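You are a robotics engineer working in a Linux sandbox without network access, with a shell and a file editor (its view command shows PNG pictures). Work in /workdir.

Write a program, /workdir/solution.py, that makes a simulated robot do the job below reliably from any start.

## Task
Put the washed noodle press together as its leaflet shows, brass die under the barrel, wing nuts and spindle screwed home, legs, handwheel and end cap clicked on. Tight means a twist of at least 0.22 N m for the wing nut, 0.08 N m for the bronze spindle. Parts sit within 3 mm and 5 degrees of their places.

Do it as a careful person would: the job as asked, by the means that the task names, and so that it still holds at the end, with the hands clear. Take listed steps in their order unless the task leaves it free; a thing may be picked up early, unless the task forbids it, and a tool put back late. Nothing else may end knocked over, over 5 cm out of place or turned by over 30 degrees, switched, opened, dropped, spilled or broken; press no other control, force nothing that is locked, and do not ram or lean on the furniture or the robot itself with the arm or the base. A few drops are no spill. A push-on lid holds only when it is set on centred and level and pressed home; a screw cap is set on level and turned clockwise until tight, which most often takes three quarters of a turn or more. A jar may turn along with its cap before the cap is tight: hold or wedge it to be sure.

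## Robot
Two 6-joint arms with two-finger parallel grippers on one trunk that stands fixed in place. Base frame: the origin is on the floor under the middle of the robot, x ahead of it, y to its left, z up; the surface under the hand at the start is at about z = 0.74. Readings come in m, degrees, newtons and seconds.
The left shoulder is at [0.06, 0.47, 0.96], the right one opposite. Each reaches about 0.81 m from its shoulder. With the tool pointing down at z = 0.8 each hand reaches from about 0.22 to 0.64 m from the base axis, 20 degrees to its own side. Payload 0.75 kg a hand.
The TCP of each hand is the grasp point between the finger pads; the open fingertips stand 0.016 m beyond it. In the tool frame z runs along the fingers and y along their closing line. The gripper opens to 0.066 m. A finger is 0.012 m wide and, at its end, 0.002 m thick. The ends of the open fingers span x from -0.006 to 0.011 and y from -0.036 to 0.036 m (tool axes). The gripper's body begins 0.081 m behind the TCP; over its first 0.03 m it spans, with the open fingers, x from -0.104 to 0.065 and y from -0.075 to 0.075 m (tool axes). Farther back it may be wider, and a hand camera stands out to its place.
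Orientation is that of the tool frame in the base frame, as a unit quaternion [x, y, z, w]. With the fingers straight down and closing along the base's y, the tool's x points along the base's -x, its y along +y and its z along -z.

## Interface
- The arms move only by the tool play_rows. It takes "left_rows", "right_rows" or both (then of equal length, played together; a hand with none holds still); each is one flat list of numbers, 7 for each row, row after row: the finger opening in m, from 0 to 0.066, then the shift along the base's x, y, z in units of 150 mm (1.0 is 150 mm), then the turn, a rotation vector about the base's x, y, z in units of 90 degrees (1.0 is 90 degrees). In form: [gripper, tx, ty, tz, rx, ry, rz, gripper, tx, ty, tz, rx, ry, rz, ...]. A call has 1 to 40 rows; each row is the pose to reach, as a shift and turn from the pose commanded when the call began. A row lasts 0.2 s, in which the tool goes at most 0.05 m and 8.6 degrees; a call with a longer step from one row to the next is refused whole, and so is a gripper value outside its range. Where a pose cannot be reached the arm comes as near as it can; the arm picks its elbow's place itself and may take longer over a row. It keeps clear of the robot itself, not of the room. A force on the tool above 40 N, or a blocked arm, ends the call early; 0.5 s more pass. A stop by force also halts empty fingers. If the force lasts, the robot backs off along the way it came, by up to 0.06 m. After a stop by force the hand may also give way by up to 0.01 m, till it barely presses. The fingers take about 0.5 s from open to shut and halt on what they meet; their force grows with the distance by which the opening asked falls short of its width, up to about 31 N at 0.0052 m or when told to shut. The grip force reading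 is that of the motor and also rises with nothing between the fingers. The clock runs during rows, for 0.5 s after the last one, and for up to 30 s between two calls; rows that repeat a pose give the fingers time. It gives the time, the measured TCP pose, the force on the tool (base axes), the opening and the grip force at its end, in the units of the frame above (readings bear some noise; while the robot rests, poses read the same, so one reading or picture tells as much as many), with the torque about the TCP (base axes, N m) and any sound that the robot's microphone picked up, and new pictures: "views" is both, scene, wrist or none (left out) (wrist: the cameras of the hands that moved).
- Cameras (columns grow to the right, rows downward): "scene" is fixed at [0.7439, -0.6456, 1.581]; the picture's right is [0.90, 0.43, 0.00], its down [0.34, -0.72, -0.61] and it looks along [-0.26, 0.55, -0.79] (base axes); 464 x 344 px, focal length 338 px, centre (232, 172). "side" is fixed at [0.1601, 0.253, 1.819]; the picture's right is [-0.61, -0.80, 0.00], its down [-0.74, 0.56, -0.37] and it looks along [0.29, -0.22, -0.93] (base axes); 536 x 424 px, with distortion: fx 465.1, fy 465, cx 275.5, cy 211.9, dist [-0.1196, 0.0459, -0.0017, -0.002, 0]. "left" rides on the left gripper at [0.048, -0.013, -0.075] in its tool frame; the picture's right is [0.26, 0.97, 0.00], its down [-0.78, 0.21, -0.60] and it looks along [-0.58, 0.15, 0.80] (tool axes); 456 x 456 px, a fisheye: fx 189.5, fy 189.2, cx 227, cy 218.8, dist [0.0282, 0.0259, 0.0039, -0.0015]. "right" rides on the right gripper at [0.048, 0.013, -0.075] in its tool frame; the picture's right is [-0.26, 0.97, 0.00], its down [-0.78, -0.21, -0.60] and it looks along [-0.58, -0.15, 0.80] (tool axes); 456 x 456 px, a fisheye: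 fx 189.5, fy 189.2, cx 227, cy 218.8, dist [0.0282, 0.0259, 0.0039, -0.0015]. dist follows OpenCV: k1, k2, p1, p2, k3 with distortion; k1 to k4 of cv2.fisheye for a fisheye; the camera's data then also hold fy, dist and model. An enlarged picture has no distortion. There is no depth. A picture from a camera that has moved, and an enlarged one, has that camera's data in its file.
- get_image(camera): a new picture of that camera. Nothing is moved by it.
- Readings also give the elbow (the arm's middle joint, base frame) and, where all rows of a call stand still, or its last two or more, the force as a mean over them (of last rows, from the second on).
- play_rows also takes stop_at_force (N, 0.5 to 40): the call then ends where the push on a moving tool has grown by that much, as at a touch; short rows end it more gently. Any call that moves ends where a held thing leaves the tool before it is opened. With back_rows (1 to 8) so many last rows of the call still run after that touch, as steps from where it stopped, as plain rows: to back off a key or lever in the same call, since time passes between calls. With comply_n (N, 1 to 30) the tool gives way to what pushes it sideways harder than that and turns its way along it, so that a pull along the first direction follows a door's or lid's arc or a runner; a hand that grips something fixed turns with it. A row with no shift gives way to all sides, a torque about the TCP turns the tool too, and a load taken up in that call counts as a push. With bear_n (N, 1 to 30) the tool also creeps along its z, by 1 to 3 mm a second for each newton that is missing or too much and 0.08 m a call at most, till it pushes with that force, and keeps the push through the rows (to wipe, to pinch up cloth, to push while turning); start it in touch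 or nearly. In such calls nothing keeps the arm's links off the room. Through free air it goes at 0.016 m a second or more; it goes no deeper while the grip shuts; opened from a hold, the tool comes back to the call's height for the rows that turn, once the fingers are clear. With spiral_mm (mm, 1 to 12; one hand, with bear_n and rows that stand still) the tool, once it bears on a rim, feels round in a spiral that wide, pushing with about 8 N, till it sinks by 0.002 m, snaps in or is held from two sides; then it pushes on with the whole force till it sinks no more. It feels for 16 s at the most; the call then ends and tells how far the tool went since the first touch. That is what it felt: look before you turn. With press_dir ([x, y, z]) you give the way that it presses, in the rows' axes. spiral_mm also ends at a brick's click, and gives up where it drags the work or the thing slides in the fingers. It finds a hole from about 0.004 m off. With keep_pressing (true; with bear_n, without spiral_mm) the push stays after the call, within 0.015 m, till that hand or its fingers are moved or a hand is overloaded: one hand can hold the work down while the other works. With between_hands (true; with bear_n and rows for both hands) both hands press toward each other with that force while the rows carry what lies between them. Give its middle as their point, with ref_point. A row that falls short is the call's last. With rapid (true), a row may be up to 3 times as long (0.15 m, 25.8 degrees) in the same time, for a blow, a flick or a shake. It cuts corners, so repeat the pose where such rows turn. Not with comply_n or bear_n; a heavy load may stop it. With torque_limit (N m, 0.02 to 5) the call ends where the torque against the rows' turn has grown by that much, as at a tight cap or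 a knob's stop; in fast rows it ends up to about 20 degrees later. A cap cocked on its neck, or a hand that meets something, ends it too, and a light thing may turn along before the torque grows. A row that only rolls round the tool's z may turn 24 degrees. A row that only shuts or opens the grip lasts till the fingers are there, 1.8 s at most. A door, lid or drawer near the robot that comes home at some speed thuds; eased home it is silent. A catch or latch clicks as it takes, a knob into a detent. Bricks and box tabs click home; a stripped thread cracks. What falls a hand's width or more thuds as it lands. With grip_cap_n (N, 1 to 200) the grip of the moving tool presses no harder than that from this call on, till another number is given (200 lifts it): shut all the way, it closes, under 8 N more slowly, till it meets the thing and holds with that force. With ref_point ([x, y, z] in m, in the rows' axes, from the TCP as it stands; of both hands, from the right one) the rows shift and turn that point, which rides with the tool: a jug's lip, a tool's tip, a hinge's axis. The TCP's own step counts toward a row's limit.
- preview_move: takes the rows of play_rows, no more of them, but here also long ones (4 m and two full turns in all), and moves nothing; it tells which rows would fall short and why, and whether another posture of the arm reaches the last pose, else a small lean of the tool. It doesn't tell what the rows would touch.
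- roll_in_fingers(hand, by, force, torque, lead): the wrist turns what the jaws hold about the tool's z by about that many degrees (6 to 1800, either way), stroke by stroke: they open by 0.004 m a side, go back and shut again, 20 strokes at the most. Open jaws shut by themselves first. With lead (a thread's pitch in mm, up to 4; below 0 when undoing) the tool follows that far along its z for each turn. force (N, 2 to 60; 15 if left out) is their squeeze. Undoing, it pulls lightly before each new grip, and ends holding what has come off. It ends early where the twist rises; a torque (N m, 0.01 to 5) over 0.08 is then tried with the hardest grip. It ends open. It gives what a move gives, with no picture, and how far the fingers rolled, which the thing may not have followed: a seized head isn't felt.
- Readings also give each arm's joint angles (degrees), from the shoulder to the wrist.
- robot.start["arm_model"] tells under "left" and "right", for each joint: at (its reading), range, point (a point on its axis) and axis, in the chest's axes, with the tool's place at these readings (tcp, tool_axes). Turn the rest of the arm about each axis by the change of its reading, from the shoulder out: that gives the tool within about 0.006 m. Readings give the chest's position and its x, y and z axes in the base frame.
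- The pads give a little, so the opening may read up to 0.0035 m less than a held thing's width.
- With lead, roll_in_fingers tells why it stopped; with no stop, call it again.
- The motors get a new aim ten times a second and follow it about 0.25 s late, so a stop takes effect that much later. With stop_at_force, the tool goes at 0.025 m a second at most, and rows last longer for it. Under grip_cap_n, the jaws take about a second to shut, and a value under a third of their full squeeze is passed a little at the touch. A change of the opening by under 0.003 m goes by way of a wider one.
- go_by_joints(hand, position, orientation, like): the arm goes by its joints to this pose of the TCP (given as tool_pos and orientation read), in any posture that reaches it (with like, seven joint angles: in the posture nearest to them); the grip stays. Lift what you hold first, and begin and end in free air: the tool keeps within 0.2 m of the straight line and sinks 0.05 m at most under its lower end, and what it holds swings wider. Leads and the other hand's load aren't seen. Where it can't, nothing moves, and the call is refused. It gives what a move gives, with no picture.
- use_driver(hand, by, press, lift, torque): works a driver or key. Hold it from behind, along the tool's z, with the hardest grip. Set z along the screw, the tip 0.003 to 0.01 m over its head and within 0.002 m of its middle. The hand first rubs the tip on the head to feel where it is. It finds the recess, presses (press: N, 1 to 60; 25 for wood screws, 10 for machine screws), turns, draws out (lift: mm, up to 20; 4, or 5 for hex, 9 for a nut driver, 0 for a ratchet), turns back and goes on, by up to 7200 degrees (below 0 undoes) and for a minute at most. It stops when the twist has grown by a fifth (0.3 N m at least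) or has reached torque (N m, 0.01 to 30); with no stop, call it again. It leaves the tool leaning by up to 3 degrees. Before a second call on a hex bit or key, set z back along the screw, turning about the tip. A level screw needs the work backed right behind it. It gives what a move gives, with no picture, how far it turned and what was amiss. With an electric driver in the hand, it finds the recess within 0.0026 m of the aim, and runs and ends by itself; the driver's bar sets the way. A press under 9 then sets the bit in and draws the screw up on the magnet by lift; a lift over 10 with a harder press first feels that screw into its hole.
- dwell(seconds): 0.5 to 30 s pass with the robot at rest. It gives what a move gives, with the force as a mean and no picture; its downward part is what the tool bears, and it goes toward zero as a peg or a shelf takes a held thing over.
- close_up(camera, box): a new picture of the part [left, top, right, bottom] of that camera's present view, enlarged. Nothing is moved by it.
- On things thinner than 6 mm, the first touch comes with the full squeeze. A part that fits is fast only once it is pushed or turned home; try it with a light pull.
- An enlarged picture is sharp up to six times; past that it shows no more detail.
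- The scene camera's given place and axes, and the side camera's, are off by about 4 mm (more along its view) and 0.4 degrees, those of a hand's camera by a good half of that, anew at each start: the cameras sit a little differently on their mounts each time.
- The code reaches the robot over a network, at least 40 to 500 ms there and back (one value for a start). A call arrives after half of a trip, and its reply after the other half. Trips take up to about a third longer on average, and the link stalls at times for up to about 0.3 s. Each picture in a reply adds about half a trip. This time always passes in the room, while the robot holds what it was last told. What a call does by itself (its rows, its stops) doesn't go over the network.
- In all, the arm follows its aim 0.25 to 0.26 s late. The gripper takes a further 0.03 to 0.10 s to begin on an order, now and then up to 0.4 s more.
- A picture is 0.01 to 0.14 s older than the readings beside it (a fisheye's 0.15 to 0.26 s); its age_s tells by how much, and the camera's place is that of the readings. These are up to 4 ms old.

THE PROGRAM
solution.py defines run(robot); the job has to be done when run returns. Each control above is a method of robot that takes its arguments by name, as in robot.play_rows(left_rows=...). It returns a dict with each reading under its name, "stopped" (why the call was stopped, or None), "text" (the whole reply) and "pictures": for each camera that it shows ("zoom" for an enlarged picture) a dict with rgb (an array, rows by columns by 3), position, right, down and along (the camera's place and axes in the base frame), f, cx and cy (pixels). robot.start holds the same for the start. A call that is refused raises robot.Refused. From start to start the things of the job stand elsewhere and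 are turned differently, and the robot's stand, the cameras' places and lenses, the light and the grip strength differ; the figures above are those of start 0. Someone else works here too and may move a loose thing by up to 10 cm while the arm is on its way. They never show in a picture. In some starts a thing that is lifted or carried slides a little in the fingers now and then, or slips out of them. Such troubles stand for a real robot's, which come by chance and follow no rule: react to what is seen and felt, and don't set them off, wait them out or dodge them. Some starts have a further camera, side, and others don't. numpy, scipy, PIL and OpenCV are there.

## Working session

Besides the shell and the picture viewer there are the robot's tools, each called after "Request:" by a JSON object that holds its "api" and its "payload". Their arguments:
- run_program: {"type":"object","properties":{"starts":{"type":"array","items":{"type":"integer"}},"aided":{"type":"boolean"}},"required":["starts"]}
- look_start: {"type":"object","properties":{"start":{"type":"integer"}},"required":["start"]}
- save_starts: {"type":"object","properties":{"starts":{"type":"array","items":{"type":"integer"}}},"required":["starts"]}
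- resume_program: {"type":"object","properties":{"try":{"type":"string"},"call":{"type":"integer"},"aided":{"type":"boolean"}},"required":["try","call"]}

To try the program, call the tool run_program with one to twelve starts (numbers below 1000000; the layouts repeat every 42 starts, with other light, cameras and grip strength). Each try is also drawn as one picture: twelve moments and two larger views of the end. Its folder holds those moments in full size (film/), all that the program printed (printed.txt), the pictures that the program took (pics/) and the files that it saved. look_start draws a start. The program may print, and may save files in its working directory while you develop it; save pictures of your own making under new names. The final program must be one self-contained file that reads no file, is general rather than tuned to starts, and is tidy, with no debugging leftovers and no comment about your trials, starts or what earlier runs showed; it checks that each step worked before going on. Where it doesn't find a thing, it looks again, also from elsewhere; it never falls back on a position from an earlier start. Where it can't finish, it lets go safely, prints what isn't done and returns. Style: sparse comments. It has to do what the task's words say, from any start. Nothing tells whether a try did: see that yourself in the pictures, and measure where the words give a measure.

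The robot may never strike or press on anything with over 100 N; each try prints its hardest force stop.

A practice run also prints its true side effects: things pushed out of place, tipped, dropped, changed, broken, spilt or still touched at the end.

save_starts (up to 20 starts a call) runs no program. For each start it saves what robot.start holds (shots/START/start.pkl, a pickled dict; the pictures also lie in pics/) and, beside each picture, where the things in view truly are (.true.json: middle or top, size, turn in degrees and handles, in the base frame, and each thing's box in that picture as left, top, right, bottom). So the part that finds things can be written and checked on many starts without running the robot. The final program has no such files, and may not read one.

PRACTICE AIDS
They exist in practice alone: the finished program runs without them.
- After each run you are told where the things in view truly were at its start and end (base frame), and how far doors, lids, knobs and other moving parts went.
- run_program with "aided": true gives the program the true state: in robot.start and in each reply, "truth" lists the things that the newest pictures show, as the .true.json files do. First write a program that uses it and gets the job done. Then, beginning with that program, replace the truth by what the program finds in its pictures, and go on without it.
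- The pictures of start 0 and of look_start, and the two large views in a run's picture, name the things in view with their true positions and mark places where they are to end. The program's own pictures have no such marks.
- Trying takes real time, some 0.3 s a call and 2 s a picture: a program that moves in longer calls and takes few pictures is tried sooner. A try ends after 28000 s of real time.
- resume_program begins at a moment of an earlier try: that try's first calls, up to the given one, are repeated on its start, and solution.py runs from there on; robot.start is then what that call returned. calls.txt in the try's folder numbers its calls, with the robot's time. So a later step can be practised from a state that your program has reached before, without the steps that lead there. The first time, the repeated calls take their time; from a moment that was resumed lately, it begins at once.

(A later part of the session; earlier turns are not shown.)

```bash
cd /workdir; cat src/h_screw.py src/i_job.py
```

```text
# ---------------------------------------------------------------- screwing

TURN = 2 * np.pi
# How far a part goes down its thread, the height of the fingertips on it and their opening (mm).
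THREADS = {"wing nut": (7.5, 5, 52), "spindle": (15.3, 33, 46)}


class Unseen(Setback):
    """A part is not seen on its thread."""


class Swing:
    """A hand's clockwise stroke about an upright axis: its tilt, and the azimuths from first down to last."""

    def __init__(self, arm, tilt, first, last):
        self.arm, self.tilt, self.first, self.last = arm, tilt, first, last
        self.now = (first + last) / 2

    @property
    def span(self):
        return self.first - self.last


class Screw:
    """A part on its thread."""

    def __init__(self, seat):
        travel, self.tip, opening = THREADS[seat.name]
        self.thing, self.travel, self.opening = seat.part, travel * MM, opening * MM
        self.home = shifted(seat.pose, -self.travel * UP)

    @property
    def height(self):
        return self.thing.pose[2, 3] - self.home[2, 3]

    def tool(self, tilt, azimuth, height=None):
        """The tool's pose on the part. Wings are tall enough to be taken at one level all the way down."""
        height = 0.0 if self.thing.kind.period else self.height if height is None else height
        return frame(self.home[:3, 3] + UP * height) @ pinch(self.tip, 10, tilt, azimuth)


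def best_swing(scene, arms, screw):
    """The longest stroke that is within reach and has room, with no more tilt than is worth it."""
    swings = []
    for arm, tilt in itertools.product(arms, np.arange(0, 71, 2.5) * DEG):
        out = screw.home[:2, 3] - arm.shoulder[:2]
        azimuths = np.arctan2(out[1], out[0]) + np.arange(120, -121, -3) * DEG
        low, high = (np.array([screw.tool(tilt, a, height) for a in azimuths]) for height in (0.0, screw.travel))
        free = np.minimum(arm.margin(low), arm.margin(high)) + scene.daring > 7 * MM
        with scene.changed(gone=[screw.thing]):
            free[free] = scene.room(arm, low[free], screw.opening) > 6 * MM
        for good, run in itertools.groupby(range(len(free)), free.__getitem__):
            run = list(run)
            if good and len(run) > 10:
                swings.append(Swing(arm, tilt, azimuths[run[0]], azimuths[run[-1]]))
    if not swings:
        raise Stuck("no hand can turn it")
    best = max(swings, key=lambda s: min(s.span, 170 * DEG) - 0.7 * s.tilt)
    spare = max(best.span - 150 * DEG, 0.15 * (best.span - 60 * DEG), 0) / 2
    return Swing(best.arm, best.tilt, best.first - spare, best.last + spare)


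def stroke_ends(swing, wings, most):
    """The azimuths of a stroke that takes wings at this yaw by their tips or their hub, and leaves them so for the next."""
    def firm(lead):
        lead = np.abs(wrap(lead, np.pi))
        return (lead < 7 * DEG) | (lead > 58 * DEG)

    lead, steps = swing.first + np.pi / 2 - wings, np.arange(0, swing.span + 1e-6, 2 * DEG)
    skips = steps[firm(lead - steps) & (steps < swing.span - 28 * DEG)]
    skip = skips[0] if len(skips) else 0.0
    turns = steps[(steps <= min(swing.span - skip, most)) & (steps >= 28 * DEG)]
    turn = turns[firm(lead + turns)].max(initial=0) or turns[-1]
    return swing.first - skip, swing.first - skip - turn


class Screwing(Handling):
    """Turns parts with a leaning hand, which swings about the thread's axis."""

    def watch(self, arm, screw, locate=True):
        """Measures the part's height on its thread and the yaw of its wings."""
        thing, winged = screw.thing, bool(screw.thing.kind.period)
        views, tool = arm.views((apply(thing.pose, thing.shape.middle), thing.shape.radius + 0.014), whole=locate)
        if locate:
            self.locate(arm, views, tool, [t for t in self.scene.things if t.fitted and t is not thing])
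        rises = np.array([-1.5, 1.5] if winged else [-6, -3, 0, 3]) * MM
        yaws = np.arange(0, np.pi, 12 * DEG) if winged else [0.0]
        spread, covers = spread_of([0.8, 0.8, 1.5], [0, 0, 6 * winged]), self.scene.covers(thing)
        fits = [fit_body(views[:1], thing.shape, thing.pose @ flat(0, 0, z, yaw), spread, covers) for z in rises for yaw in yaws]
        fit = max(fits, key=lambda f: f.quality)
        DEV.note("watch", fit.quality, fit.count, (fit.pose - screw.home)[:3, 3] / MM, wrap(yaw_of(fit.pose), np.pi) / DEG)  # dev
        DEV.show("watch", views[:1], [(thing.shape, fit.pose)])  # dev
        if fit.quality < 0.28:
            raise Unseen("it is not to be seen on its thread")
        thing.pose = flat(*screw.home[:2, 3], max(fit.pose[2, 3], screw.home[2, 3]), yaw_of(fit.pose))

    def swing_to(self, swing, screw, azimuth, **options):
        arm, count = swing.arm, int(abs(azimuth - swing.now) / (7.5 * DEG)) + 2
        path = [arm.joints(arm.read_of(screw.tool(swing.tilt, a))) for a in np.linspace(swing.now, azimuth, count)[1:]]
        try:
            arm.follow(path, learn=False, **options)
        finally:
            closing = arm.true_of(arm.read)[:3, 1]
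            middle = (swing.now + azimuth) / 2
            swing.now = middle + wrap(np.arctan2(-closing[0], closing[1]) - middle)

    def straddle(self, swing, screw):
        """Sets the open fingers round the part, and learns where the hand truly is along the stroke."""
        arm, swing.now = swing.arm, (swing.first + swing.last) / 2
        aim = screw.tool(swing.tilt, swing.now)
        away = standoff(self.scene, arm, aim, screw.opening, screw.thing)[0]
        arm.opening = screw.opening
        self.travel(arm, shifted(aim, away))
        self.watch(arm, screw)
        aim = screw.tool(swing.tilt, swing.now)
        arm.line(arm.read_of(shifted(aim, 0.8 * away)), arm.read_of(shifted(aim, 3 * MM * UP)))
        self.watch(arm, screw)
        for azimuth in (swing.last, swing.first) if swing.span > 45 * DEG else ():
            self.swing_to(swing, screw, azimuth)
            self.watch(arm, screw)

    def stroke(self, swing, screw, first, last, squeeze, push):
        """Takes hold, turns, lets go and swings back; tells how far the hand turned."""
        arm = swing.arm
        if abs(first - swing.now) > 1 * DEG:
            self.swing_to(swing, screw, first)
        try:
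            arm.grip(0.0, force=squeeze)
            width, before = arm.width, arm.twist  # dev
            if arm.width > 0.012:
                self.swing_to(swing, screw, last, force=-push * UP)
            DEV.note("stroke", (first - swing.now) / DEG, "w", width / MM, arm.width / MM, "twist", before, arm.twist, gap(arm.read_of(screw.tool(swing.tilt, swing.now)), arm.read)[:3] / MM)  # dev
        except Stopped:
            pass
        turn = first - swing.now
        arm.grip(screw.opening)
        self.swing_to(swing, screw, swing.first)
        return turn

    def turn_nut(self, swing, screw):
        """Tight is when the nut stays behind in a stroke with the hardest grip, which carries well over 0.22 N m."""
        nut, turned, idle, near = screw.thing, 0.0, 0, False
        for count in range(120):
            wings, near = yaw_of(nut.pose), near or screw.height < 1.8 * MM
            ends = stroke_ends(swing, wings, 64 * DEG if near else np.pi)
            turn = self.stroke(swing, screw, *ends, 200 if near else 20, 3.0 * (turned < TURN))
            self.watch(swing.arm, screw, count % 6 == 5)
            gain = wrap(wings - yaw_of(nut.pose) - turn / 2, np.pi) + turn / 2
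            turned += gain
            DEV.note("gain", gain / DEG, turned / TURN, near)  # dev
            idle = idle + 1 if abs(gain) < 12 * DEG and turn > 27 * DEG else 0
            if idle > 1 and not near:
                idle, near = 0, True
            if idle > 1 and screw.height < 2.8 * MM:
                return True
            if idle > 5 or turned > 4 * TURN and screw.height > screw.travel - 0.5 * MM:
                break
        return False

    def turn_spindle(self, swing, screw):
        """Tight is when it sinks no more and the fingers slide on its knob, which takes well over 0.08 N m."""
        turned, idle = 0.0, 0
        while turned < 12 * TURN and idle < 5:
            height = screw.height
            for _ in range(int(TURN / swing.span / 2) + 1):
                turned += self.stroke(swing, screw, swing.first, swing.last, 15 + 4 * idle, 3.0 * (height > screw.travel - 2 * MM))
            self.watch(swing.arm, screw)
            DEV.note("turned", turned / TURN, idle)  # dev
            idle = idle + 1 if screw.height > height - 0.7 * MM else 0
            if idle and height < 2 * MM:
                return True
        return False

    def screw_home(self, seat):
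        screw = Screw(seat)
        swing = best_swing(self.scene, self.arms, screw)
        DEV.note("SWING", swing.arm.hand, swing.tilt / DEG, swing.span / DEG)  # dev
        try:
            self.straddle(swing, screw)
        except Unseen:
            self.regain()
            if self.strayed(screw.thing):
                seat.part = None
            raise
        tight = (self.turn_nut if screw.thing.kind.period else self.turn_spindle)(swing, screw)
        self.withdraw(swing.arm, screw.thing)
        if not tight:
            if screw.height > screw.travel - 1.5 * MM:
                screw.thing.fitted, seat.part = False, None
            raise Setback("it does not get tight")


# ---------------------------------------------------------------- the job

class Job(Screwing):
    """The leaflet's steps."""

    def __init__(self, robot):
        super().__init__(robot)
        self.todo, self.shut_in = [], []

    def seats(self):
        def at(x, y, z):
            return self.base.pose @ frame(np.array([x, y + AXIS_Y, z]) * MM)

        def far_first(poses):
            return sorted(poses, key=lambda T: -min(norm(T[:3, 3] - arm.shoulder) for arm in self.arms))

        return [
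            *(Seat("leg", T, [16], "base", click=True) for T in far_first(at(x, y, 16) for x, y in PEGS)),
            Seat("dish", at(0, 0, 16), [4], "base"),
            Seat("table", at(0, 0, 76), [11], "base", force=6),
            Seat("seal", at(0, 0, 84), [10], "table"),
            Seat("brass die", at(0, 0, 84), [10], "table"),
            Seat("barrel", at(0, 0, 89), [5], "table", clear=13),
            Seat("piston", at(0, 0, 102), [57], "barrel"),
            Seat("lid", at(0, 0, 152), [26, 7], "piston"),
            Seat("yoke", at(0, 0, 184), [26], "table"),
            *(Seat("wing nut", T, [4.5], "table", any_way_round=True) for T in far_first(at(x, 0, 205.5) for x in (-POST_X, POST_X))),
            Seat("spindle", at(0, 0, 197.3), [], "yoke", clear=1),
            Seat("handwheel", at(0, 0, 230), [29], "spindle", click=True),
            Seat("end cap", at(0, 0, 247), [12], "spindle", click=True),
            Seat("black die", at(-RING_X, RING_Y - AXIS_Y, 16), [5], "base"),
            Seat("white die", at(RING_X, RING_Y - AXIS_Y, 16), [5], "base"),
        ]

    def look_ahead(self):
        """Notes the parts that the growing press will shut in, and brings forward a die whose ring it will."""
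        built, used = [], []
        for seat in list(self.todo):
            placed = Thing(KINDS[seat.name], seat.pose)
            thing = next((t for t in self.loose(seat.name) if t not in used), None)
            if thing and len(built) > 5:
                with self.scene.changed(gone=used):
                    free = ease(self.scene, self.arms, thing)
                with self.scene.changed(built, used):
                    if ease(self.scene, self.arms, thing) > free + 25:
                        self.shut_in.append((thing, list(built)))
                    if seat.host == "base" and not np.isfinite(ease(self.scene, self.arms, placed)):
                        print(f"The press will bar the way to the ring of the {seat.name}, so that die goes in first.")
                        self.todo.remove(seat)
                        self.todo.insert(0, seat)
            built.append(placed)
            used.append(thing)
        DEV.note("shut in", [t.name for t, _ in self.shut_in], [s.name for s in self.todo[:3]])  # dev

    def make_way(self):
        """Moves parts that would get shut in to where they can be taken later."""
        for thing, built in list(self.shut_in):
            if thing.fitted or not np.isfinite(ease(self.scene, self.arms, thing)):
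                continue
            with self.scene.changed(built, [thing]):
                rests = sorted(((ease(self.scene, self.arms, Thing(thing.kind, T)), T) for T in rests_for(self.scene, thing)), key=lambda r: r[0])
            for seat in (Seat(thing.name, T) for cost, T in rests[:6] if np.isfinite(cost)):
                plan = plan_move(self.scene, self.arms, thing, seat)
                if plan.cost < 35 and not plan.resting:
                    seat.meant = thing
                    self.complete(seat)
                    self.shut_in.remove((thing, built))
                    break

    def complete(self, seat):
        """Works at a seat until its part is in place; after a setback it goes on from how things then stand."""
        upset, self.scene.daring = False, 0.0
        for _ in range(14):
            try:
                if upset:
                    upset = False
                    self.regain()
                if not seat.part:
                    self.advance(seat)
                if seat.part and seat.host and seat.name in THREADS:
                    self.screw_home(seat)
                if seat.part:
                    return
            except (Setback, np.linalg.LinAlgError) as trouble:
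                print(f"{seat.name}: {trouble}")
                DEV.trouble(trouble)  # dev
                upset = True
                if isinstance(trouble, Stuck):
                    self.scene.daring = min(self.scene.daring + 1.5 * MM, 3 * MM)
        raise Setback(f"the {seat.name} could not be put in place")

    def assemble(self):
        self.survey()
        self.todo = self.seats()
        self.look_ahead()
        self.work()

    def work(self):
        while self.todo:
            DEV.step(self)  # dev
            if self.scene.named("table") == self.loose("table"):
                self.make_way()
            self.complete(self.todo[0])
            self.todo.pop(0)

    def stand_down(self):
        """Sets down what is still held and takes both hands away."""
        for _ in range(3):
            try:
                if self.todo:
                    self.regain()
                if self.carry:
                    self.carry.tries = 2
                    self.set_down(Seat(self.carry.thing.name, self.carry.goal))
                for arm in self.arms:
                    self.park(arm)
                return
            except Setback as trouble:
                print(f"while standing down: {trouble}")
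                self.scene.daring = 3 * MM
        if self.carry:
            arm = self.carry.arm
            with contextlib.suppress(Setback):
                arm.line(shifted(arm.read, UP * (BENCH - (arm.read @ arm.held.pose)[2, 3])), learn=False, stop_at_force=15)
            with contextlib.suppress(Setback):
                self.let_go(self.carry)


def run(robot):
    job = Job(robot)
    try:
        job.assemble()
        print("The press is assembled.")
    except Setback as trouble:
        print(f"Stopped: {trouble}. Not done: {', '.join(seat.name for seat in job.todo) or 'everything'}.")
    job.stand_down()
```

```bash
cd /workdir; ls runs | tail -30; cat dev/s8.py dev/lg.py; ls runs/028_start0 runs/028_start0/film | head -80
```

```text
018_start15
019_start15
020_start15
021_start15
022_start15
023_start15
024_start15
025_start15
026_start15
027_start10
027_start11
027_start13
027_start16
027_start19
027_start4
027_start6
027_start8
027_start9
028_start0
028_start13
028_start15
028_start17
028_start18
028_start2
028_start5
028_start7
029_start13
030_start13
031_start13
032_start13
from lib import *
os.chdir('/workdir/dev/fake')
def upgrade(job):
    job.scene.__dict__.setdefault('daring',0.)
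    for k,v in dict(carry=None,lost=None,todo=[],shut_in=[]).items(): job.__dict__.setdefault(k,v)
    for t in job.scene.things: t.__dict__.setdefault('faintest',t.kind.faintest if t.kind else 0); t.__dict__.setdefault('quality',0.)
    for a in job.arms: a.__dict__.setdefault('load',0.)
    return job
def dry(job,seat,out):
    txt=seat.name[:5]+('' if seat.host else '*')+':'; th=None
    for _ in range(4):
        L=[seat.meant] if seat.meant else job.loose(seat.name)
        if not L: out.append(seat.name+' none'); return
        p=cheapest(plan_move(job.scene,job.arms,t,seat) for t in L)
        if not np.isfinite(p.cost): th=L[0]; txt+='XXXX(%.0f,%.0f)'%tuple(min(norm((T[:3,3]-a.shoulder)[:2]) for a in job.arms)*100 for T in(th.pose,seat.pose)); th.pose=seat.pose; break
        th=p.thing; txt+=f'{p.arm.hand[0]}{180-lean_of(p.grasp.pose)/DEG:.0f}/{p.cost:.0f}'+'>'*p.resting+'~'*p.dragging; th.pose=p.goal
        if not p.resting and not p.dragging: break
    th.fitted=bool(seat.host); seat.part=th
    if seat.host and seat.name in THREADS:
        sc=Screw(seat)
        try: w=best_swing(job.scene,job.arms,sc); txt+=f'@{w.span/DEG:.0f}'
        except Stuck: txt+='@XXXX'
        th.pose=sc.home
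    out.append(txt)
if __name__=='__main__':
  for s in sys.argv[1].split(','):
    job=upgrade(load_state(f'state_f{s}.pkl')[0]); out=[]; t0=time.time()
    job.todo=job.seats(); job.look_ahead(); t1=time.time()-t0; job.complete=lambda seat:dry(job,seat,out); DEV.step=lambda j:0
    job.work()
    print(s,f'({t1:.0f}+{time.time()-t0:.0f}s)',[t.name for t,_ in job.shut_in],' '.join(o for o in out if 'XX' in o or '*' in o or '~' in o or int(re.findall(r'/(\d+)',o+'/99')[0])>=int(os.environ.get('C',20))),flush=True)
import sys,re
# compact log view: lg.py run [from_step [to_step]]
L=open(f'/workdir/runs/{sys.argv[1]}/log.txt').read().split('\n'); a=int(sys.argv[2]) if len(sys.argv)>2 else -1; b=int(sys.argv[3]) if len(sys.argv)>3 else 99
st=-1; buf=''
for l in L:
    m=re.search(r'=== STEP (\d+)',l)
    if m: st=int(m[1])
    if not a<=st<=b or re.search(r' (locate|feel|host|STATE|found|sought|above|load) ',l): continue
    w=l.split()
    if len(w)>2 and w[2]=='stroke': buf=f'{w[0]} S{float(w[3]):.0f} w{float(w[5]):.0f}/{float(w[6]):.0f} m{w[9]} '+' '.join(w[10:]); continue
    if len(w)>2 and w[2]=='watch' and buf: buf+=f' q{w[3]} '+' '.join(w[5:8]); continue
    if len(w)>2 and w[2] in('gain','turned') and buf: print(buf,w[2][0],*w[3:5]); buf=''; continue
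    print(l[:170])
runs/028_start0:
calls.txt
dbg
film
film.png
log.txt
pics
printed.txt
solution.py
state_0.pkl
state_1.pkl
state_10.pkl
state_11.pkl
state_12.pkl
state_13.pkl
state_14.pkl
state_15.pkl
state_16.pkl
state_17.pkl
state_18.pkl
state_19.pkl
state_2.pkl
state_3.pkl
state_4.pkl
state_5.pkl
state_6.pkl
state_7.pkl
state_8.pkl
state_9.pkl

runs/028_start0/film:
00_0s.png
01_65s.png
02_176s.png
03_284s.png
04_451s.png
05_857s.png
06_1058s.png
07_1452s.png
08_1790s.png
09_2204s.png
10_3010s.png
11_3181s.png
```

View /workdir/start0/pics/000_scene.png

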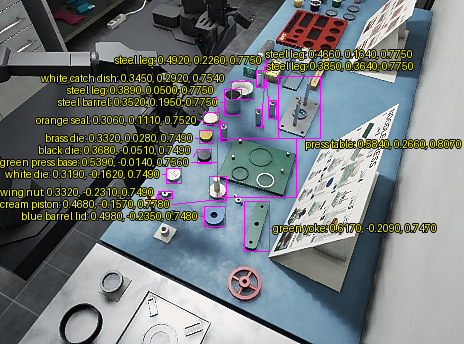

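```bash
cd /workdir; grep -E "sought|feel|TROUBLE|seen at|inside|STEP" runs/028_start2/log.txt | sed -n 1,200p | cut -c1-150 | awk '/STEP 7/,0' | head -70
```

```text
332 636s === STEP 7 brass die
344 659s feel 0.69 56 [-1.8 0.1 -1.1 -0.3 -4.6 0.3]
348 669s feel 0.76 56 [0.0 0.0 -0.1 -0.2 -0.3 0.1]
352 673s feel 0.77 56 [-0.0 -0.0 -0.0 -0.0 -0.1 0.0]
358 686s inside 5.34 False
361 688s feel 0.68 34 [-1.0 0.0 -0.9 -0.1 0.8 0.1]
361 688s seen at [0.9 -0.5 7.2 -0.2 0.1 -0.4]
361 688s TROUBLE Setback('it did not go in') put<set_down<advance<complete
367 695s feel 0.72 57 [1.0 0.0 1.0 0.1 -0.5 -0.1]
371 699s feel 0.78 57 [-0.0 -0.1 -0.0 0.0 -0.1 -0.0]
377 712s inside 5.72 False
380 714s feel 0.68 36 [-1.2 0.0 -0.8 -0.1 0.3 0.1]
380 714s seen at [0.8 -0.5 7.3 -0.1 -0.1 -0.1]
380 714s TROUBLE Setback('it did not go in') put<set_down<advance<complete
386 728s feel 0.67 55 [1.4 0.0 1.1 0.1 0.0 -0.1]
390 732s feel 0.66 57 [-0.1 -0.0 0.1 0.1 -0.1 -0.1]
392 736s inside 2.39 False
405 757s feel 0.68 58 [-1.5 0.1 -1.4 -0.2 -4.3 0.3]
409 767s feel 0.76 57 [0.1 0.1 0.1 -0.1 0.0 0.1]
413 771s feel 0.80 58 [0.0 -0.1 -0.0 0.1 0.0 -0.1]
417 775s feel 0.80 58 [0.0 0.0 0.1 0.0 0.1 -0.0]
420 781s inside 3.45 False
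423 783s feel 0.69 32 [0.7 0.0 -0.4 0.0 1.0 -0.0]
423 783s seen at [0.1 -0.4 3.5 -0.3 0.9 0.0]
428 789s === STEP 8 barrel
440 820s feel 0.69 73 [-0.8 0.2 1.0 0.0 -0.5 -0.0]
444 831s feel 0.80 53 [0.2 0.0 -0.1 -0.1 0.3 0.2]
448 835s feel 0.79 47 [-0.1 -0.1 0.1 0.0 -0.1 -0.0]
453 843s inside -0.13 False
456 845s feel 0.77 50 [-0.2 0.0 0.5 -0.0 -0.2 0.0]
456 845s seen at [-0.4 -1.1 0.1 -0.4 0.3 0.4]
461 851s === STEP 9 piston
472 875s feel 0.68 100 [-0.5 0.2 -2.0 -0.1 0.3 0.1]
476 883s feel 0.75 97 [0.3 0.1 -0.2 0.0 1.2 -0.0]
480 887s feel 0.76 95 [0.0 -0.0 0.0 0.0 0.2 -0.0]
485 898s inside 2.51 False
488 900s sought 0.00 0.76 27 [-10.4 1.4 -28.0 1.6 8.6 -0.0]
488 900s feel 0.76 27 [28.5 -1.0 9.0 0.3 8.7 -0.4]
488 900s seen at [-8.9 1.2 -25.5 1.3 8.2 -0.6]
488 900s TROUBLE Setback('it did not go in') put<set_down<advance<complete
494 915s sought 0.24 0.55 102 [-1.1 1.9 -27.7 0.5 -1.8 -0.2]
494 915s feel 0.55 102 [24.8 1.5 12.4 -0.4 -1.6 0.8]
498 920s sought 0.34 0.53 98 [-3.5 -0.2 -15.5 -0.3 1.8 0.4]
498 920s feel 0.53 98 [15.0 -1.0 5.2 0.4 1.7 -0.6]
502 925s sought 0.34 0.59 69 [-1.7 -0.3 -25.1 -0.3 -0.1 0.0]
502 925s feel 0.59 69 [22.6 -0.8 10.9 0.1 -0.2 -0.2]
506 937s inside -1.53 False
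509 939s sought 0.15 0.40 31 [-19.8 23.0 -9.2 6.8 7.0 -0.1]
509 939s feel 0.40 31 [20.3 17.8 -16.6 -2.7 8.4 4.2]
509 939s seen at [-21.1 24.2 -11.2 6.7 7.2 0.4]
509 939s TROUBLE Setback('it did not go in') put<set_down<advance<complete
516 961s sought 0.05 0.12 74 [-3.5 -30.8 -9.5 -9.6 1.8 1.0]
516 961s feel 0.12 74 [-2.5 13.5 29.4 -0.4 -9.1 3.6]
520 966s sought 0.04 0.13 81 [-2.4 -27.3 -3.2 -8.7 1.5 1.0]
520 966s feel 0.13 81 [-6.9 12.0 23.9 -0.4 -8.2 3.4]
524 973s inside -0.79 False
529 982s TROUBLE Setback('it is not where it was') sight<reach_for<take<advance
609 1116s TROUBLE Setback('it is not to be found') refind<advance<complete
689 1251s TROUBLE Setback('it is not to be found') refind<advance<complete
769 1386s TROUBLE Setback('it is not to be found') refind<advance<complete
849 1520s TROUBLE Setback('it is not to be found') refind<advance<complete
929 1653s TROUBLE Setback('it is not to be found') refind<advance<complete
1009 1788s TROUBLE Setback('it is not to be found') refind<advance<complete
1089 1923s TROUBLE Setback('it is not to be found') refind<advance<complete
1169 2057s TROUBLE Setback('it is not to be found') refind<advance<complete
1249 2192s TROUBLE Setback('it is not to be found') refind<advance<complete
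1329 2326s TROUBLE Setback('it is not to be found') refind<advance<complete
```

```bash
cd /workdir; for s in 0 5 15 17; do echo == $s; python3 dev/lg.py 028_start$s 16 18 | cut -c1-130 | grep -vE "seek|at grasp" | head -60; done
```

```text
== 0
1498 2862s === STEP 16 end cap
1498 2862s PLAN end cap right 10.71 seat tilt 50.00 [0.388 -0.283] [0.533 0.013]
1502 2875s sight end cap 0.61 90 [1.0 -2.2 -1.2 0.2 0.0 0.0]
1505 2880s sight end cap 0.47 90 [-0.2 0.9 0.1 -0.2 -0.1 -0.0]
1507 2884s width 20.30 30.70
1515 2900s hover [1.0 -0.7 -25.4 0.2 -0.3 0.1]
1519 2905s hover [0.4 -0.2 -21.2 -0.2 -0.1 -0.1]
1522 2911s lowered 6.00 [0.1 0.2 10.3 0.7 -0.1 0.1]
1531 2928s lowered -1.50 [-0.4 0.6 0.9 -0.1 -0.2 0.2]
1532 2930s pressed 6 [-7.1, -10.0, 5.3]
1533 2932s   >> heard: snap
1533 2932s pressed 11 [3.0, 1.7, 12.7]
1534 2934s inside 0.87 True
1537 2935s seen at [-2.8 -2.6 0.5 -5.9 6.8 0.4]
1542 2942s inspect end cap 0.56 82 [1.0 0.6 -0.2 -0.7 0.1 0.0]
1542 2942s === STEP 17 black die
1542 2942s PLAN black die right 8.16 seat tilt 30.00 [0.366 -0.053] [0.502 -0.075]
1545 2953s sight black die 0.71 86 [-0.6 0.1 -0.6 0.0 0.1 0.0]
1548 2958s sight black die 0.68 77 [0.1 0.2 -0.0 -0.0 -0.1 -0.0]
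1550 2962s width 41.70 30.90
1557 2973s hover [-0.8 -0.3 -20.1 0.2 -0.2 -0.4]
1561 2978s hover [-0.5 -1.8 -15.4 0.0 0.1 -0.4]
1565 2985s lowered -1.00 [0.9 0.6 4.6 0.2 -0.2 -0.1]
1570 2995s lowered -1.50 [1.3 0.5 4.6 -0.0 -0.1 -0.1]
1572 3000s lowered -3.00 [0.8 1.1 4.4 0.0 -0.1 0.2]
1572 3000s inside 4.42 False
1575 3002s seen at [0.8 0.8 5.3 0.3 -0.4 0.3]
1575 3002s TROUBLE Setback('it did not go in') put<set_down<advance<complete
1581 3010s hover [-0.3 -0.5 -22.3 -0.8 -0.0 -0.1]
1585 3014s hover [-1.5 -0.7 -15.0 0.1 0.4 0.1]
1589 3022s lowered -1.00 [0.6 0.7 5.5 0.2 -0.3 0.4]
1594 3031s lowered -1.50 [0.6 0.7 5.1 0.2 0.3 -0.4]
1596 3036s lowered -3.00 [0.6 0.7 5.0 0.4 0.5 -0.6]
1596 3036s inside 5.00 False
1599 3038s seen at [-0.2 1.2 5.2 0.5 0.4 -0.6]
1599 3038s TROUBLE Setback('it did not go in') put<set_down<advance<complete
1601 3043s REPLAN True [0.360 0.030]
1605 3053s hover [0.1 -0.2 -14.3 0.8 -0.8 -0.0]
1609 3057s hover [-0.0 -0.8 -8.7 -0.2 -0.0 -0.2]
1612 3063s lowered -1.50 [0.2 2.0 3.6 0.6 -0.0 -0.2]
1612 3063s inside 3.59 False
1614 3067s PLAN black die right 7.82 seat tilt 25.00 [0.360 0.030] [0.502 -0.075]
1617 3071s sight black die 0.74 86 [0.4 3.6 -0.5 0.1 0.1 0.0]
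1620 3075s sight black die 0.67 75 [0.4 -0.3 0.1 0.0 0.1 0.0]
1622 3079s width 42.00 31.20
1629 3092s hover [1.2 0.9 -17.7 1.4 -2.0 0.1]
1633 3097s hover [0.3 -1.3 -15.1 -0.2 -0.2 -0.2]
1636 3103s lowered -1.00 [1.6 1.8 4.0 0.5 -0.5 -0.1]
1638 3107s lowered -1.50 [1.0 1.3 1.9 0.2 -0.2 0.0]
1638 3107s inside 1.93 False
1641 3109s seen at [0.4 0.6 2.1 0.6 -0.4 -0.2]
1646 3115s inspect black die 0.75 65 [0.7 -0.3 -0.2 0.4 0.3 0.0]
1646 3115s === STEP 18 white die
1646 3115s PLAN white die right 9.82 seat tilt 35.00 [0.316 -0.163] [0.582 -0.067]
1649 3125s sight white die 0.73 85 [0.7 -0.2 -0.8 -0.2 -0.4 -0.0]
1652 3130s sight white die 0.72 75 [-0.5 -0.3 0.1 -0.1 -0.1 -0.0]
1654 3134s width 42.00 30.90
1661 3149s hover [0.4 0.7 -18.0 -0.6 0.2 -0.0]
1665 3153s hover [0.5 -0.0 -11.5 0.2 -0.3 -0.1]
1669 3161s lowered -1.00 [1.5 0.8 7.7 0.2 -0.5 -0.1]
== 5
1244 2269s === STEP 16 end cap
1244 2269s PLAN end cap right 16.46 seat tilt 55.00 [0.596 -0.336] [0.536 0.075]
1247 2278s sight end cap 0.56 93 [0.6 0.3 -1.5 0.0 -0.3 0.0]
1250 2282s sight end cap 0.45 83 [-0.6 0.5 -0.1 0.3 0.2 0.0]
1252 2286s width 20.20 32.90
1259 2298s hover [0.0 -0.6 -26.7 -0.1 0.5 -0.0]
1263 2301s hover [0.4 -0.2 -17.2 -0.0 -0.4 -0.1]
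1265 2305s lowered 6.00 [0.3 0.2 10.7 0.4 -0.4 0.1]
1280 2332s lowered -1.50 [-0.2 0.2 1.3 0.1 -0.4 0.0]
1281 2333s pressed 6 [-10.7, -12.1, 4.8]
1282 2334s   >> heard: snap
1282 2334s pressed 11 [6.7, 8.5, 14.7]
1283 2336s inside 1.33 True
1286 2338s seen at [3.7 1.7 -0.4 -0.7 0.8 0.1]
1291 2344s inspect end cap 0.53 85 [1.2 1.0 -0.2 -0.1 0.5 0.0]
1291 2344s === STEP 17 black die
1291 2344s PLAN black die right 8.50 seat tilt 30.00 [0.306 -0.173] [0.477 0.002]
1294 2355s sight black die 0.71 86 [1.5 0.2 -0.8 -0.8 -0.5 0.0]
1297 2359s sight black die 0.67 77 [-0.5 0.8 0.2 0.0 0.0 -0.0]
1299 2362s width 42.20 33.10
1307 2378s hover [-0.2 0.9 -14.1 1.7 -0.3 -0.2]
1311 2381s hover [0.5 -0.0 -14.7 0.1 -0.2 0.2]
1315 2387s lowered -1.00 [1.3 1.4 3.7 0.3 -0.7 0.3]
1320 2395s lowered -1.50 [2.0 0.5 3.6 0.4 -0.5 -0.2]
1320 2395s inside 3.60 False
1323 2396s seen at [0.9 -0.6 3.8 -1.2 0.6 -0.2]
1323 2396s TROUBLE Setback('it did not go in') put<set_down<advance<complete
1329 2404s hover [-2.0 -0.7 -19.1 -1.5 0.5 0.1]
1333 2407s hover [-0.2 0.7 -14.0 -0.1 0.2 0.1]
1336 2413s lowered -1.00 [1.4 0.7 3.2 0.3 -0.8 0.2]
1341 2420s lowered -1.50 [2.1 1.1 3.0 0.4 -0.5 -0.2]
1341 2420s inside 3.02 False
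1344 2422s seen at [0.9 -0.2 3.5 -0.9 0.3 -0.1]
1344 2422s TROUBLE Setback('it did not go in') put<set_down<advance<complete
1346 2426s REPLAN True [0.350 0.060]
1350 2435s hover [-0.8 -1.3 -12.4 -1.1 0.5 -0.3]
1354 2439s hover [0.7 1.0 -7.2 0.1 -0.0 0.1]
1356 2442s lowered -1.50 [0.2 0.3 0.5 0.3 -0.2 0.4]
1356 2442s inside 0.50 False
1358 2446s PLAN black die right 7.58 seat tilt 25.00 [0.350 0.060] [0.477 0.002]
1361 2450s sight black die 0.78 93 [-0.9 -0.1 -0.2 0.3 -0.4 -0.0]
1364 2454s sight black die 0.67 78 [-0.3 -0.3 0.4 0.1 0.0 0.0]
1366 2457s width 42.40 32.70
1373 2469s hover [1.3 -0.1 -17.2 0.2 -0.0 0.0]
1377 2472s hover [0.6 -0.1 -13.5 0.3 -0.0 -0.0]
1380 2478s lowered -1.00 [0.4 1.5 1.9 0.4 -0.3 0.2]
1381 2479s lowered -1.50 [0.7 1.5 1.8 0.5 -0.3 -0.2]
1381 2479s inside 1.78 False
1384 2480s seen at [-0.4 0.0 2.9 -0.6 0.6 0.0]
1389 2486s inspect black die 0.77 59 [-0.8 0.8 0.2 -0.1 0.1 -0.0]
1389 2486s === STEP 18 white die
1389 2486s PLAN white die right 9.23 seat tilt 35.00 [0.326 -0.326] [0.555 -0.017]
1392 2495s sight white die 0.74 81 [1.2 0.8 0.4 0.2 0.1 0.0]
1395 2499s sight white die 0.68 75 [0.1 -0.1 0.1 -0.0 0.1 0.0]
1397 2502s width 42.20 33.40
1404 2516s hover [-3.7 -3.1 -23.2 -3.9 4.4 0.0]
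1408 2519s hover [-1.0 -1.3 -17.4 -0.6 1.2 0.1]
1411 2524s lowered -1.00 [1.1 0.9 1.6 0.4 -0.3 -0.2]
1412 2526s lowered -1.50 [1.2 0.9 1.5 0.1 -0.5 0.1]
1412 2526s inside 1.54 False
== 15
1070 1888s === STEP 16 end cap
1070 1888s PLAN end cap right 24.61 seat tilt 55.00 [0.726 -0.195] [0.498 0.110]
1073 1898s sight end cap 0.46 90 [-3.7 -0.1 0.6 -0.2 -0.1 0.0]
1076 1902s sight end cap 0.48 78 [1.0 0.2 0.2 0.2 0.7 0.0]
1079 1906s width 20.20 33.20
1086 1917s hover [-1.7 -0.6 -26.0 -0.1 -0.3 0.1]
1090 1920s hover [-0.6 -1.1 -23.4 -0.1 0.2 0.4]
1092 1924s lowered 6.00 [-0.5 -0.9 11.0 0.2 -0.2 -0.2]
1101 1939s lowered -1.50 [-0.7 0.2 1.2 0.2 -0.1 -0.3]
1102 1941s   >> heard: snap
1102 1941s pressed 6 [12.8, 16.8, 15.1]
1103 1942s inside 1.23 True
1106 1943s seen at [2.2 2.2 -0.0 0.1 0.3 -0.4]
1111 1949s inspect end cap 0.53 83 [1.0 1.1 -0.2 -0.4 0.3 0.0]
1111 1949s === STEP 17 black die
1111 1949s PLAN black die left 9.81 seat tilt 35.00 [0.326 -0.154] [0.416 0.156]
1115 1966s sight black die 0.54 83 [0.0 0.8 -2.5 0.0 -0.1 -0.0]
1118 1970s sight black die 0.49 74 [0.1 0.1 -0.0 0.1 0.1 0.0]
1120 1974s width 42.50 32.70
1127 1986s hover [0.9 -2.2 -16.4 -2.9 2.8 0.2]
1131 1990s hover [0.8 -0.6 -14.6 0.2 -0.4 -0.0]
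1133 1994s lowered -1.00 [1.1 0.3 1.7 -0.2 -0.1 -0.3]
1134 1995s lowered -1.50 [1.6 0.0 1.9 -0.1 -0.3 -0.0]
1134 1995s inside 1.88 False
1137 1996s seen at [-7.2 -4.8 -11.6 -4.2 6.7 -0.1]
1137 1996s TROUBLE Setback('it did not go in') put<set_down<advance<complete
1143 2006s TROUBLE Setback('it is not to be made out in the fingers') measure<put<set_down<advance
1145 2009s REPLAN True [0.410 -0.070]
1149 2016s hover [-4.0 -2.6 -12.5 -0.3 -0.0 0.6]
1153 2019s hover [-1.5 -0.6 -8.1 -0.3 -0.1 0.1]
1156 2024s lowered -1.50 [-1.2 1.1 -3.9 0.4 0.3 -0.3]
1156 2024s inside -3.89 False
1158 2027s PLAN black die left 8.44 seat tilt 25.00 [0.410 -0.070] [0.416 0.156]
1161 2033s sight black die 0.58 93 [-0.9 -3.7 -1.2 -0.0 -0.5 0.0]
1164 2037s sight black die 0.56 79 [0.5 0.1 -0.1 -0.0 -0.3 0.0]
1167 2041s width 42.30 32.30
1174 2055s hover [3.4 -0.0 -19.7 2.6 -7.4 -0.1]
1178 2058s hover [0.4 -1.2 -14.9 -0.2 -0.1 0.0]
1180 2062s lowered -1.00 [-0.4 1.0 1.0 0.2 -0.1 -0.4]
1181 2064s lowered -1.50 [0.1 -0.1 1.1 0.0 -0.1 -0.3]
1181 2064s inside 1.06 False
1184 2065s seen at [-0.1 -0.8 1.7 -0.2 0.3 -0.3]
1189 2070s inspect black die 0.59 58 [-0.7 -0.4 -0.3 0.2 0.3 0.0]
1189 2070s === STEP 18 white die
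1189 2070s PLAN white die left 8.24 seat tilt 25.00 [0.301 -0.059] [0.410 0.076]
1192 2080s sight white die 0.69 93 [0.2 0.6 -0.7 -0.1 -0.0 -0.0]
1195 2084s sight white die 0.58 76 [0.1 -0.0 -0.3 0.1 0.0 0.0]
1197 2087s width 42.20 33.10
1204 2099s hover [2.1 -1.3 -18.1 -0.1 -1.0 0.3]
1208 2102s hover [0.3 -1.6 -13.9 -0.4 -0.1 -0.0]
1212 2107s lowered -1.00 [1.5 -0.4 3.3 -0.3 -0.2 -0.2]
1217 2115s lowered -1.50 [1.2 0.3 2.9 -0.0 -0.4 -0.3]
1217 2115s inside 2.88 False
1220 2116s seen at [1.0 0.3 2.5 -0.0 0.1 -0.3]
1225 2123s inspect white die 0.75 58 [-1.2 0.9 0.7 0.3 0.2 0.0]

== 17
1189 2167s === STEP 16 end cap
1189 2167s PLAN end cap right 10.05 seat tilt 45.00 [0.278 -0.129] [0.522 -0.008]
1193 2180s sight end cap 0.56 89 [-1.3 1.0 -0.6 0.4 0.0 -0.0]
1196 2184s sight end cap 0.52 88 [0.4 -0.4 -0.1 0.2 0.3 0.0]
1198 2186s width 20.30 32.80
1205 2199s hover [-0.9 1.4 -27.6 1.1 -1.5 -0.4]
1209 2202s hover [-0.5 0.0 -24.9 -0.5 0.1 -0.3]
1212 2208s lowered 6.00 [1.2 1.9 10.3 0.3 -0.6 0.1]
1221 2223s lowered -1.50 [0.3 0.4 0.8 0.1 -0.4 0.6]
1222 2225s pressed 6 [3.7, 3.9, 10.8]
1223 2226s   >> heard: snap
1223 2226s pressed 11 [-6.0, -8.2, 8.0]
1224 2228s inside 0.83 True
1227 2230s seen at [3.4 1.5 -0.5 -0.3 0.2 0.6]
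1232 2235s inspect end cap 0.56 84 [0.5 -0.1 0.3 -0.9 -0.3 0.0]
1232 2235s === STEP 17 black die
1232 2235s PLAN black die right 7.42 seat tilt 25.00 [0.354 0.007] [0.437 0.031]
1235 2244s sight black die 0.69 93 [0.1 -0.8 -0.3 0.3 -0.3 0.0]
1238 2248s sight black die 0.66 78 [-0.2 -0.2 0.4 -0.0 -0.1 0.0]
1240 2251s width 42.10 33.60
1247 2262s hover [0.9 -0.4 -18.3 1.0 -0.1 -0.1]
1251 2265s hover [0.6 -2.1 -15.7 -0.4 0.3 -0.1]
1255 2268s hover [1.0 -0.9 -13.6 -0.1 0.1 -0.1]
1259 2273s lowered -1.00 [1.5 0.7 0.8 0.3 -0.4 0.0]
1260 2274s lowered -1.50 [1.5 0.7 0.8 0.4 -0.4 -0.2]
1260 2274s inside 0.77 False
1263 2276s seen at [1.1 1.0 1.0 0.3 0.6 -0.2]
1268 2281s inspect black die 0.70 60 [-1.0 0.9 -0.3 0.0 0.2 -0.0]
1268 2281s === STEP 18 white die
1268 2281s PLAN white die left 7.67 seat tilt 25.00 [0.300 -0.070] [0.437 -0.049]
1273 2304s sight white die 0.74 94 [-1.2 2.7 0.0 -0.1 -0.3 -0.0]
1276 2308s sight white die 0.58 78 [0.2 -0.3 -0.3 -0.0 -0.1 0.0]
1278 2311s width 42.10 33.20
1285 2322s hover [1.0 0.2 -18.0 -0.5 -0.2 -0.2]
1289 2325s hover [0.4 -0.0 -13.3 -0.3 -0.0 0.0]
1292 2330s lowered -1.00 [1.1 -0.4 3.9 -0.2 -0.4 -0.1]
1297 2337s lowered -1.50 [0.6 -1.1 3.3 -0.3 -0.2 0.1]
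1297 2337s inside 3.29 False
1300 2339s seen at [0.3 -1.1 3.3 -0.4 0.1 0.1]
1300 2339s TROUBLE Setback('it did not go in') put<set_down<advance<complete
1306 2345s hover [0.2 1.4 -22.8 1.1 1.3 0.1]
1310 2349s hover [-0.3 0.6 -13.0 -0.1 -0.3 0.1]
1314 2355s lowered -1.00 [0.6 -1.2 6.5 -0.4 -0.3 0.1]
1316 2358s lowered -1.50 [1.0 -0.9 4.5 -0.4 -0.4 0.1]
1318 2363s lowered -3.00 [1.2 -1.0 4.5 -0.3 -0.3 0.2]
1318 2363s inside 4.52 False
1321 2364s seen at [0.1 -1.1 3.5 0.2 0.7 0.2]
1321 2364s TROUBLE Setback('it did not go in') put<set_down<advance<complete
1323 2372s REPLAN True [0.330 -0.100]
1327 2376s hover [-0.0 0.8 -13.3 0.3 0.3 0.2]
1331 2379s hover [0.3 0.2 -10.1 0.2 0.1 0.0]
1333 2383s lowered -1.50 [0.2 -0.1 1.0 -0.2 0.0 -0.0]
1333 2383s inside 1.05 False
1335 2386s PLAN white die left 7.39 seat tilt 25.00 [0.330 -0.100] [0.437 -0.049]
1338 2391s sight white die 0.66 94 [-0.1 -0.1 0.1 -0.2 -0.3 -0.0]
1341 2395s sight white die 0.60 78 [-0.3 0.2 0.2 0.0 0.0 -0.0]
1343 2398s width 42.30 33.30
1350 2407s hover [-0.0 -0.6 -17.8 -1.0 -1.2 -0.2]
1354 2411s hover [-0.6 0.5 -16.0 0.1 -0.0 0.2]
1357 2416s lowered -1.00 [0.7 -0.6 2.1 -0.2 -0.2 0.0]
```

```bash
cd /workdir; cat dev/mont.py; ls runs/028_start5/dbg | awk -F_ '$1>=1247 && $1<=1292' | tr '\n' ' '; cd runs/028_start5/dbg; python3 /workdir/dev/mont.py 3 520 1250_sight0.jpg 1255_feel0.jpg 1263_feel0.jpg 1263_measure0.jpg 1286_measure0.jpg 1291_inspect0.jpg; grep -E "^12(4[4-9]|[5-9][0-9]) " ../log.txt | cut -c1-140
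```

```text
import sys,cv2,numpy as np
def mont(fs,cols,w,out='/tmp/m.png',label=True):
    ims=[]
    for f in fs:
        a=cv2.imread(f) if isinstance(f,str) else f
        a=cv2.resize(a,(w,int(round(a.shape[0]*w/a.shape[1]))),interpolation=cv2.INTER_AREA if a.shape[1]>w else cv2.INTER_CUBIC)
        if isinstance(f,str) and label: cv2.putText(a,f.split('/')[-1][:-4],(3,14),0,.5,(0,255,255),1)
        ims.append(a)
    h=max(a.shape[0] for a in ims)
    ims=[np.pad(a,((0,h-a.shape[0]),(0,0),(0,0))) for a in ims]
    while len(ims)%cols: ims.append(ims[0]*0)
    cv2.imwrite(out,np.vstack([np.hstack(ims[i:i+cols]) for i in range(0,len(ims),cols)]))
if __name__=='__main__': mont(sys.argv[3:],int(sys.argv[1]),int(sys.argv[2]))
1247_sight0.jpg 1250_sight0.jpg 1255_feel0.jpg 1259_feel0.jpg 1259_measure0.jpg 1259_measure1.jpg 1263_feel0.jpg 1263_measure0.jpg 1263_measure1.jpg 1286_feel0.jpg 1286_measure0.jpg 1286_measure1.jpg 1291_inspect0.jpg 1244 2269s locate 0.66 646 [-0.1 -0.3 -0.1 0.0 -0.0 0.0]
1244 2269s inspect handwheel 0.73 175 [-0.0 -0.3 0.3 0.3 -0.0 0.0]
1244 2269s STATE 16 call 1244
1244 2269s === STEP 16 end cap
1244 2269s PLAN end cap right 16.46 seat tilt 55.00 [0.596 -0.336] [0.536 0.075]
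1247 2278s sight end cap 0.56 93 [0.6 0.3 -1.5 0.0 -0.3 0.0]
1250 2282s sight end cap 0.45 83 [-0.6 0.5 -0.1 0.3 0.2 0.0]
1251 2284s at grasp [0.7 -0.2 0.9 -0.1 -0.1 -0.1]
1252 2286s width 20.20 32.90
1253 2288s load 0.00
1255 2289s feel 0.54 50 [-1.9 -0.9 2.4 0.3 0.5 -0.4]
1259 2298s feel 0.63 47 [-0.1 0.0 0.2 -0.0 -0.6 0.0]
1259 2298s locate 0.63 874 [0.0 0.4 0.0 -0.3 -0.1 0.0]
1259 2298s host 0.62 61 [0.0 -0.1 -0.4]
1259 2298s hover [0.0 -0.6 -26.7 -0.1 0.5 -0.0]
1263 2301s feel 0.64 50 [-0.0 0.1 0.1 -0.0 0.0 0.1]
1263 2301s locate 0.61 915 [0.1 0.1 0.2 -0.2 0.1 0.0]
1263 2301s host 0.57 53 [0.1 -0.0 -0.6]
1263 2301s hover [0.4 -0.2 -17.2 -0.0 -0.4 -0.1]
1264 2303s above [-0.0 0.3 17.1 -0.0 0.1 -0.1]
1265 2305s lowered 6.00 [0.3 0.2 10.7 0.4 -0.4 0.1]
1266 2307s seek 1.20 [0.8 -0.1 0.5 -0.4 -0.1 -0.0] [-13.5, -16.6, 0.0]
1267 2309s seek 1.67 [-2.0 -1.8 0.6 -0.2 0.2 0.0] [15.6, 19.0, 3.6]
1268 2311s seek 2.03 [0.9 -0.1 0.7 0.0 0.2 0.2] [-15.8, -15.1, 0.8]
1269 2312s seek 2.34 [1.7 0.6 0.6 -0.1 -0.4 -0.2] [13.0, 14.5, 1.4]
1270 2314s seek 2.62 [-2.5 -2.7 0.5 -0.0 -0.3 0.1] [15.7, 18.6, 4.8]
1271 2316s seek 2.86 [-2.0 -2.1 0.7 -0.1 -0.0 0.3] [-13.9, -15.0, 1.4]
1272 2318s seek 3.09 [1.3 0.1 0.6 -0.1 0.1 0.1] [-15.0, -16.1, 0.2]
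1273 2320s seek 3.30 [2.8 1.5 -0.6 -0.0 0.1 -0.1] [-10.0, -13.4, 0.5]
1274 2321s seek 3.50 [1.0 -0.2 0.7 -0.1 -0.5 -0.4] [19.7, 20.7, 4.4]
1275 2323s seek 3.69 [-2.9 -2.3 0.7 -0.3 0.1 -0.0] [11.7, 14.0, 3.1]
1276 2325s seek 3.87 [-2.8 -2.6 0.6 0.1 -0.0 -0.0] [-11.9, -13.0, 2.7]
1277 2327s seek 4.04 [-1.0 -1.8 0.6 0.1 0.1 0.3] [-16.2, -15.7, 0.3]
1278 2328s seek 4.17 [1.8 -0.7 0.8 -0.2 -0.0 0.1] [-8.7, -8.9, 3.4]
1279 2330s seek 4.30 [3.3 2.3 -8.4 -0.8 0.6 0.1] [-10.7, -13.4, -2.3]
1280 2332s lowered -1.50 [-0.2 0.2 1.3 0.1 -0.4 0.0]
1281 2333s pressed 6 [-10.7, -12.1, 4.8]
1282 2334s   >> heard: snap
1282 2334s pressed 11 [6.7, 8.5, 14.7]
1283 2336s inside 1.33 True
1286 2338s sought 0.51 0.59 34 [0.9 -0.1 0.0 -0.3 0.7 -0.2]
1286 2338s feel 0.59 34 [-0.3 -0.7 0.4 -0.2 0.7 0.2]
1286 2338s locate 0.61 788 [0.1 0.8 0.2 -0.4 0.1 0.0]
1286 2338s host 0.41 17 [0.4 0.5 0.3]
1286 2338s seen at [3.7 1.7 -0.4 -0.7 0.8 0.1]
1291 2344s locate 0.60 855 [0.1 0.0 -0.3 -0.1 0.0 -0.1]
1291 2344s inspect end cap 0.53 85 [1.2 1.0 -0.2 -0.1 0.5 0.0]
1291 2344s STATE 17 call 1291
1291 2344s === STEP 17 black die
1291 2344s PLAN black die right 8.50 seat tilt 30.00 [0.306 -0.173] [0.477 0.002]
1294 2355s sight black die 0.71 86 [1.5 0.2 -0.8 -0.8 -0.5 0.0]
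1297 2359s sight black die 0.67 77 [-0.5 0.8 0.2 0.0 0.0 -0.0]
1298 2360s at grasp [-0.9 -1.3 -0.6 0.1 0.1 -0.1]
1299 2362s width 42.20 33.10
```

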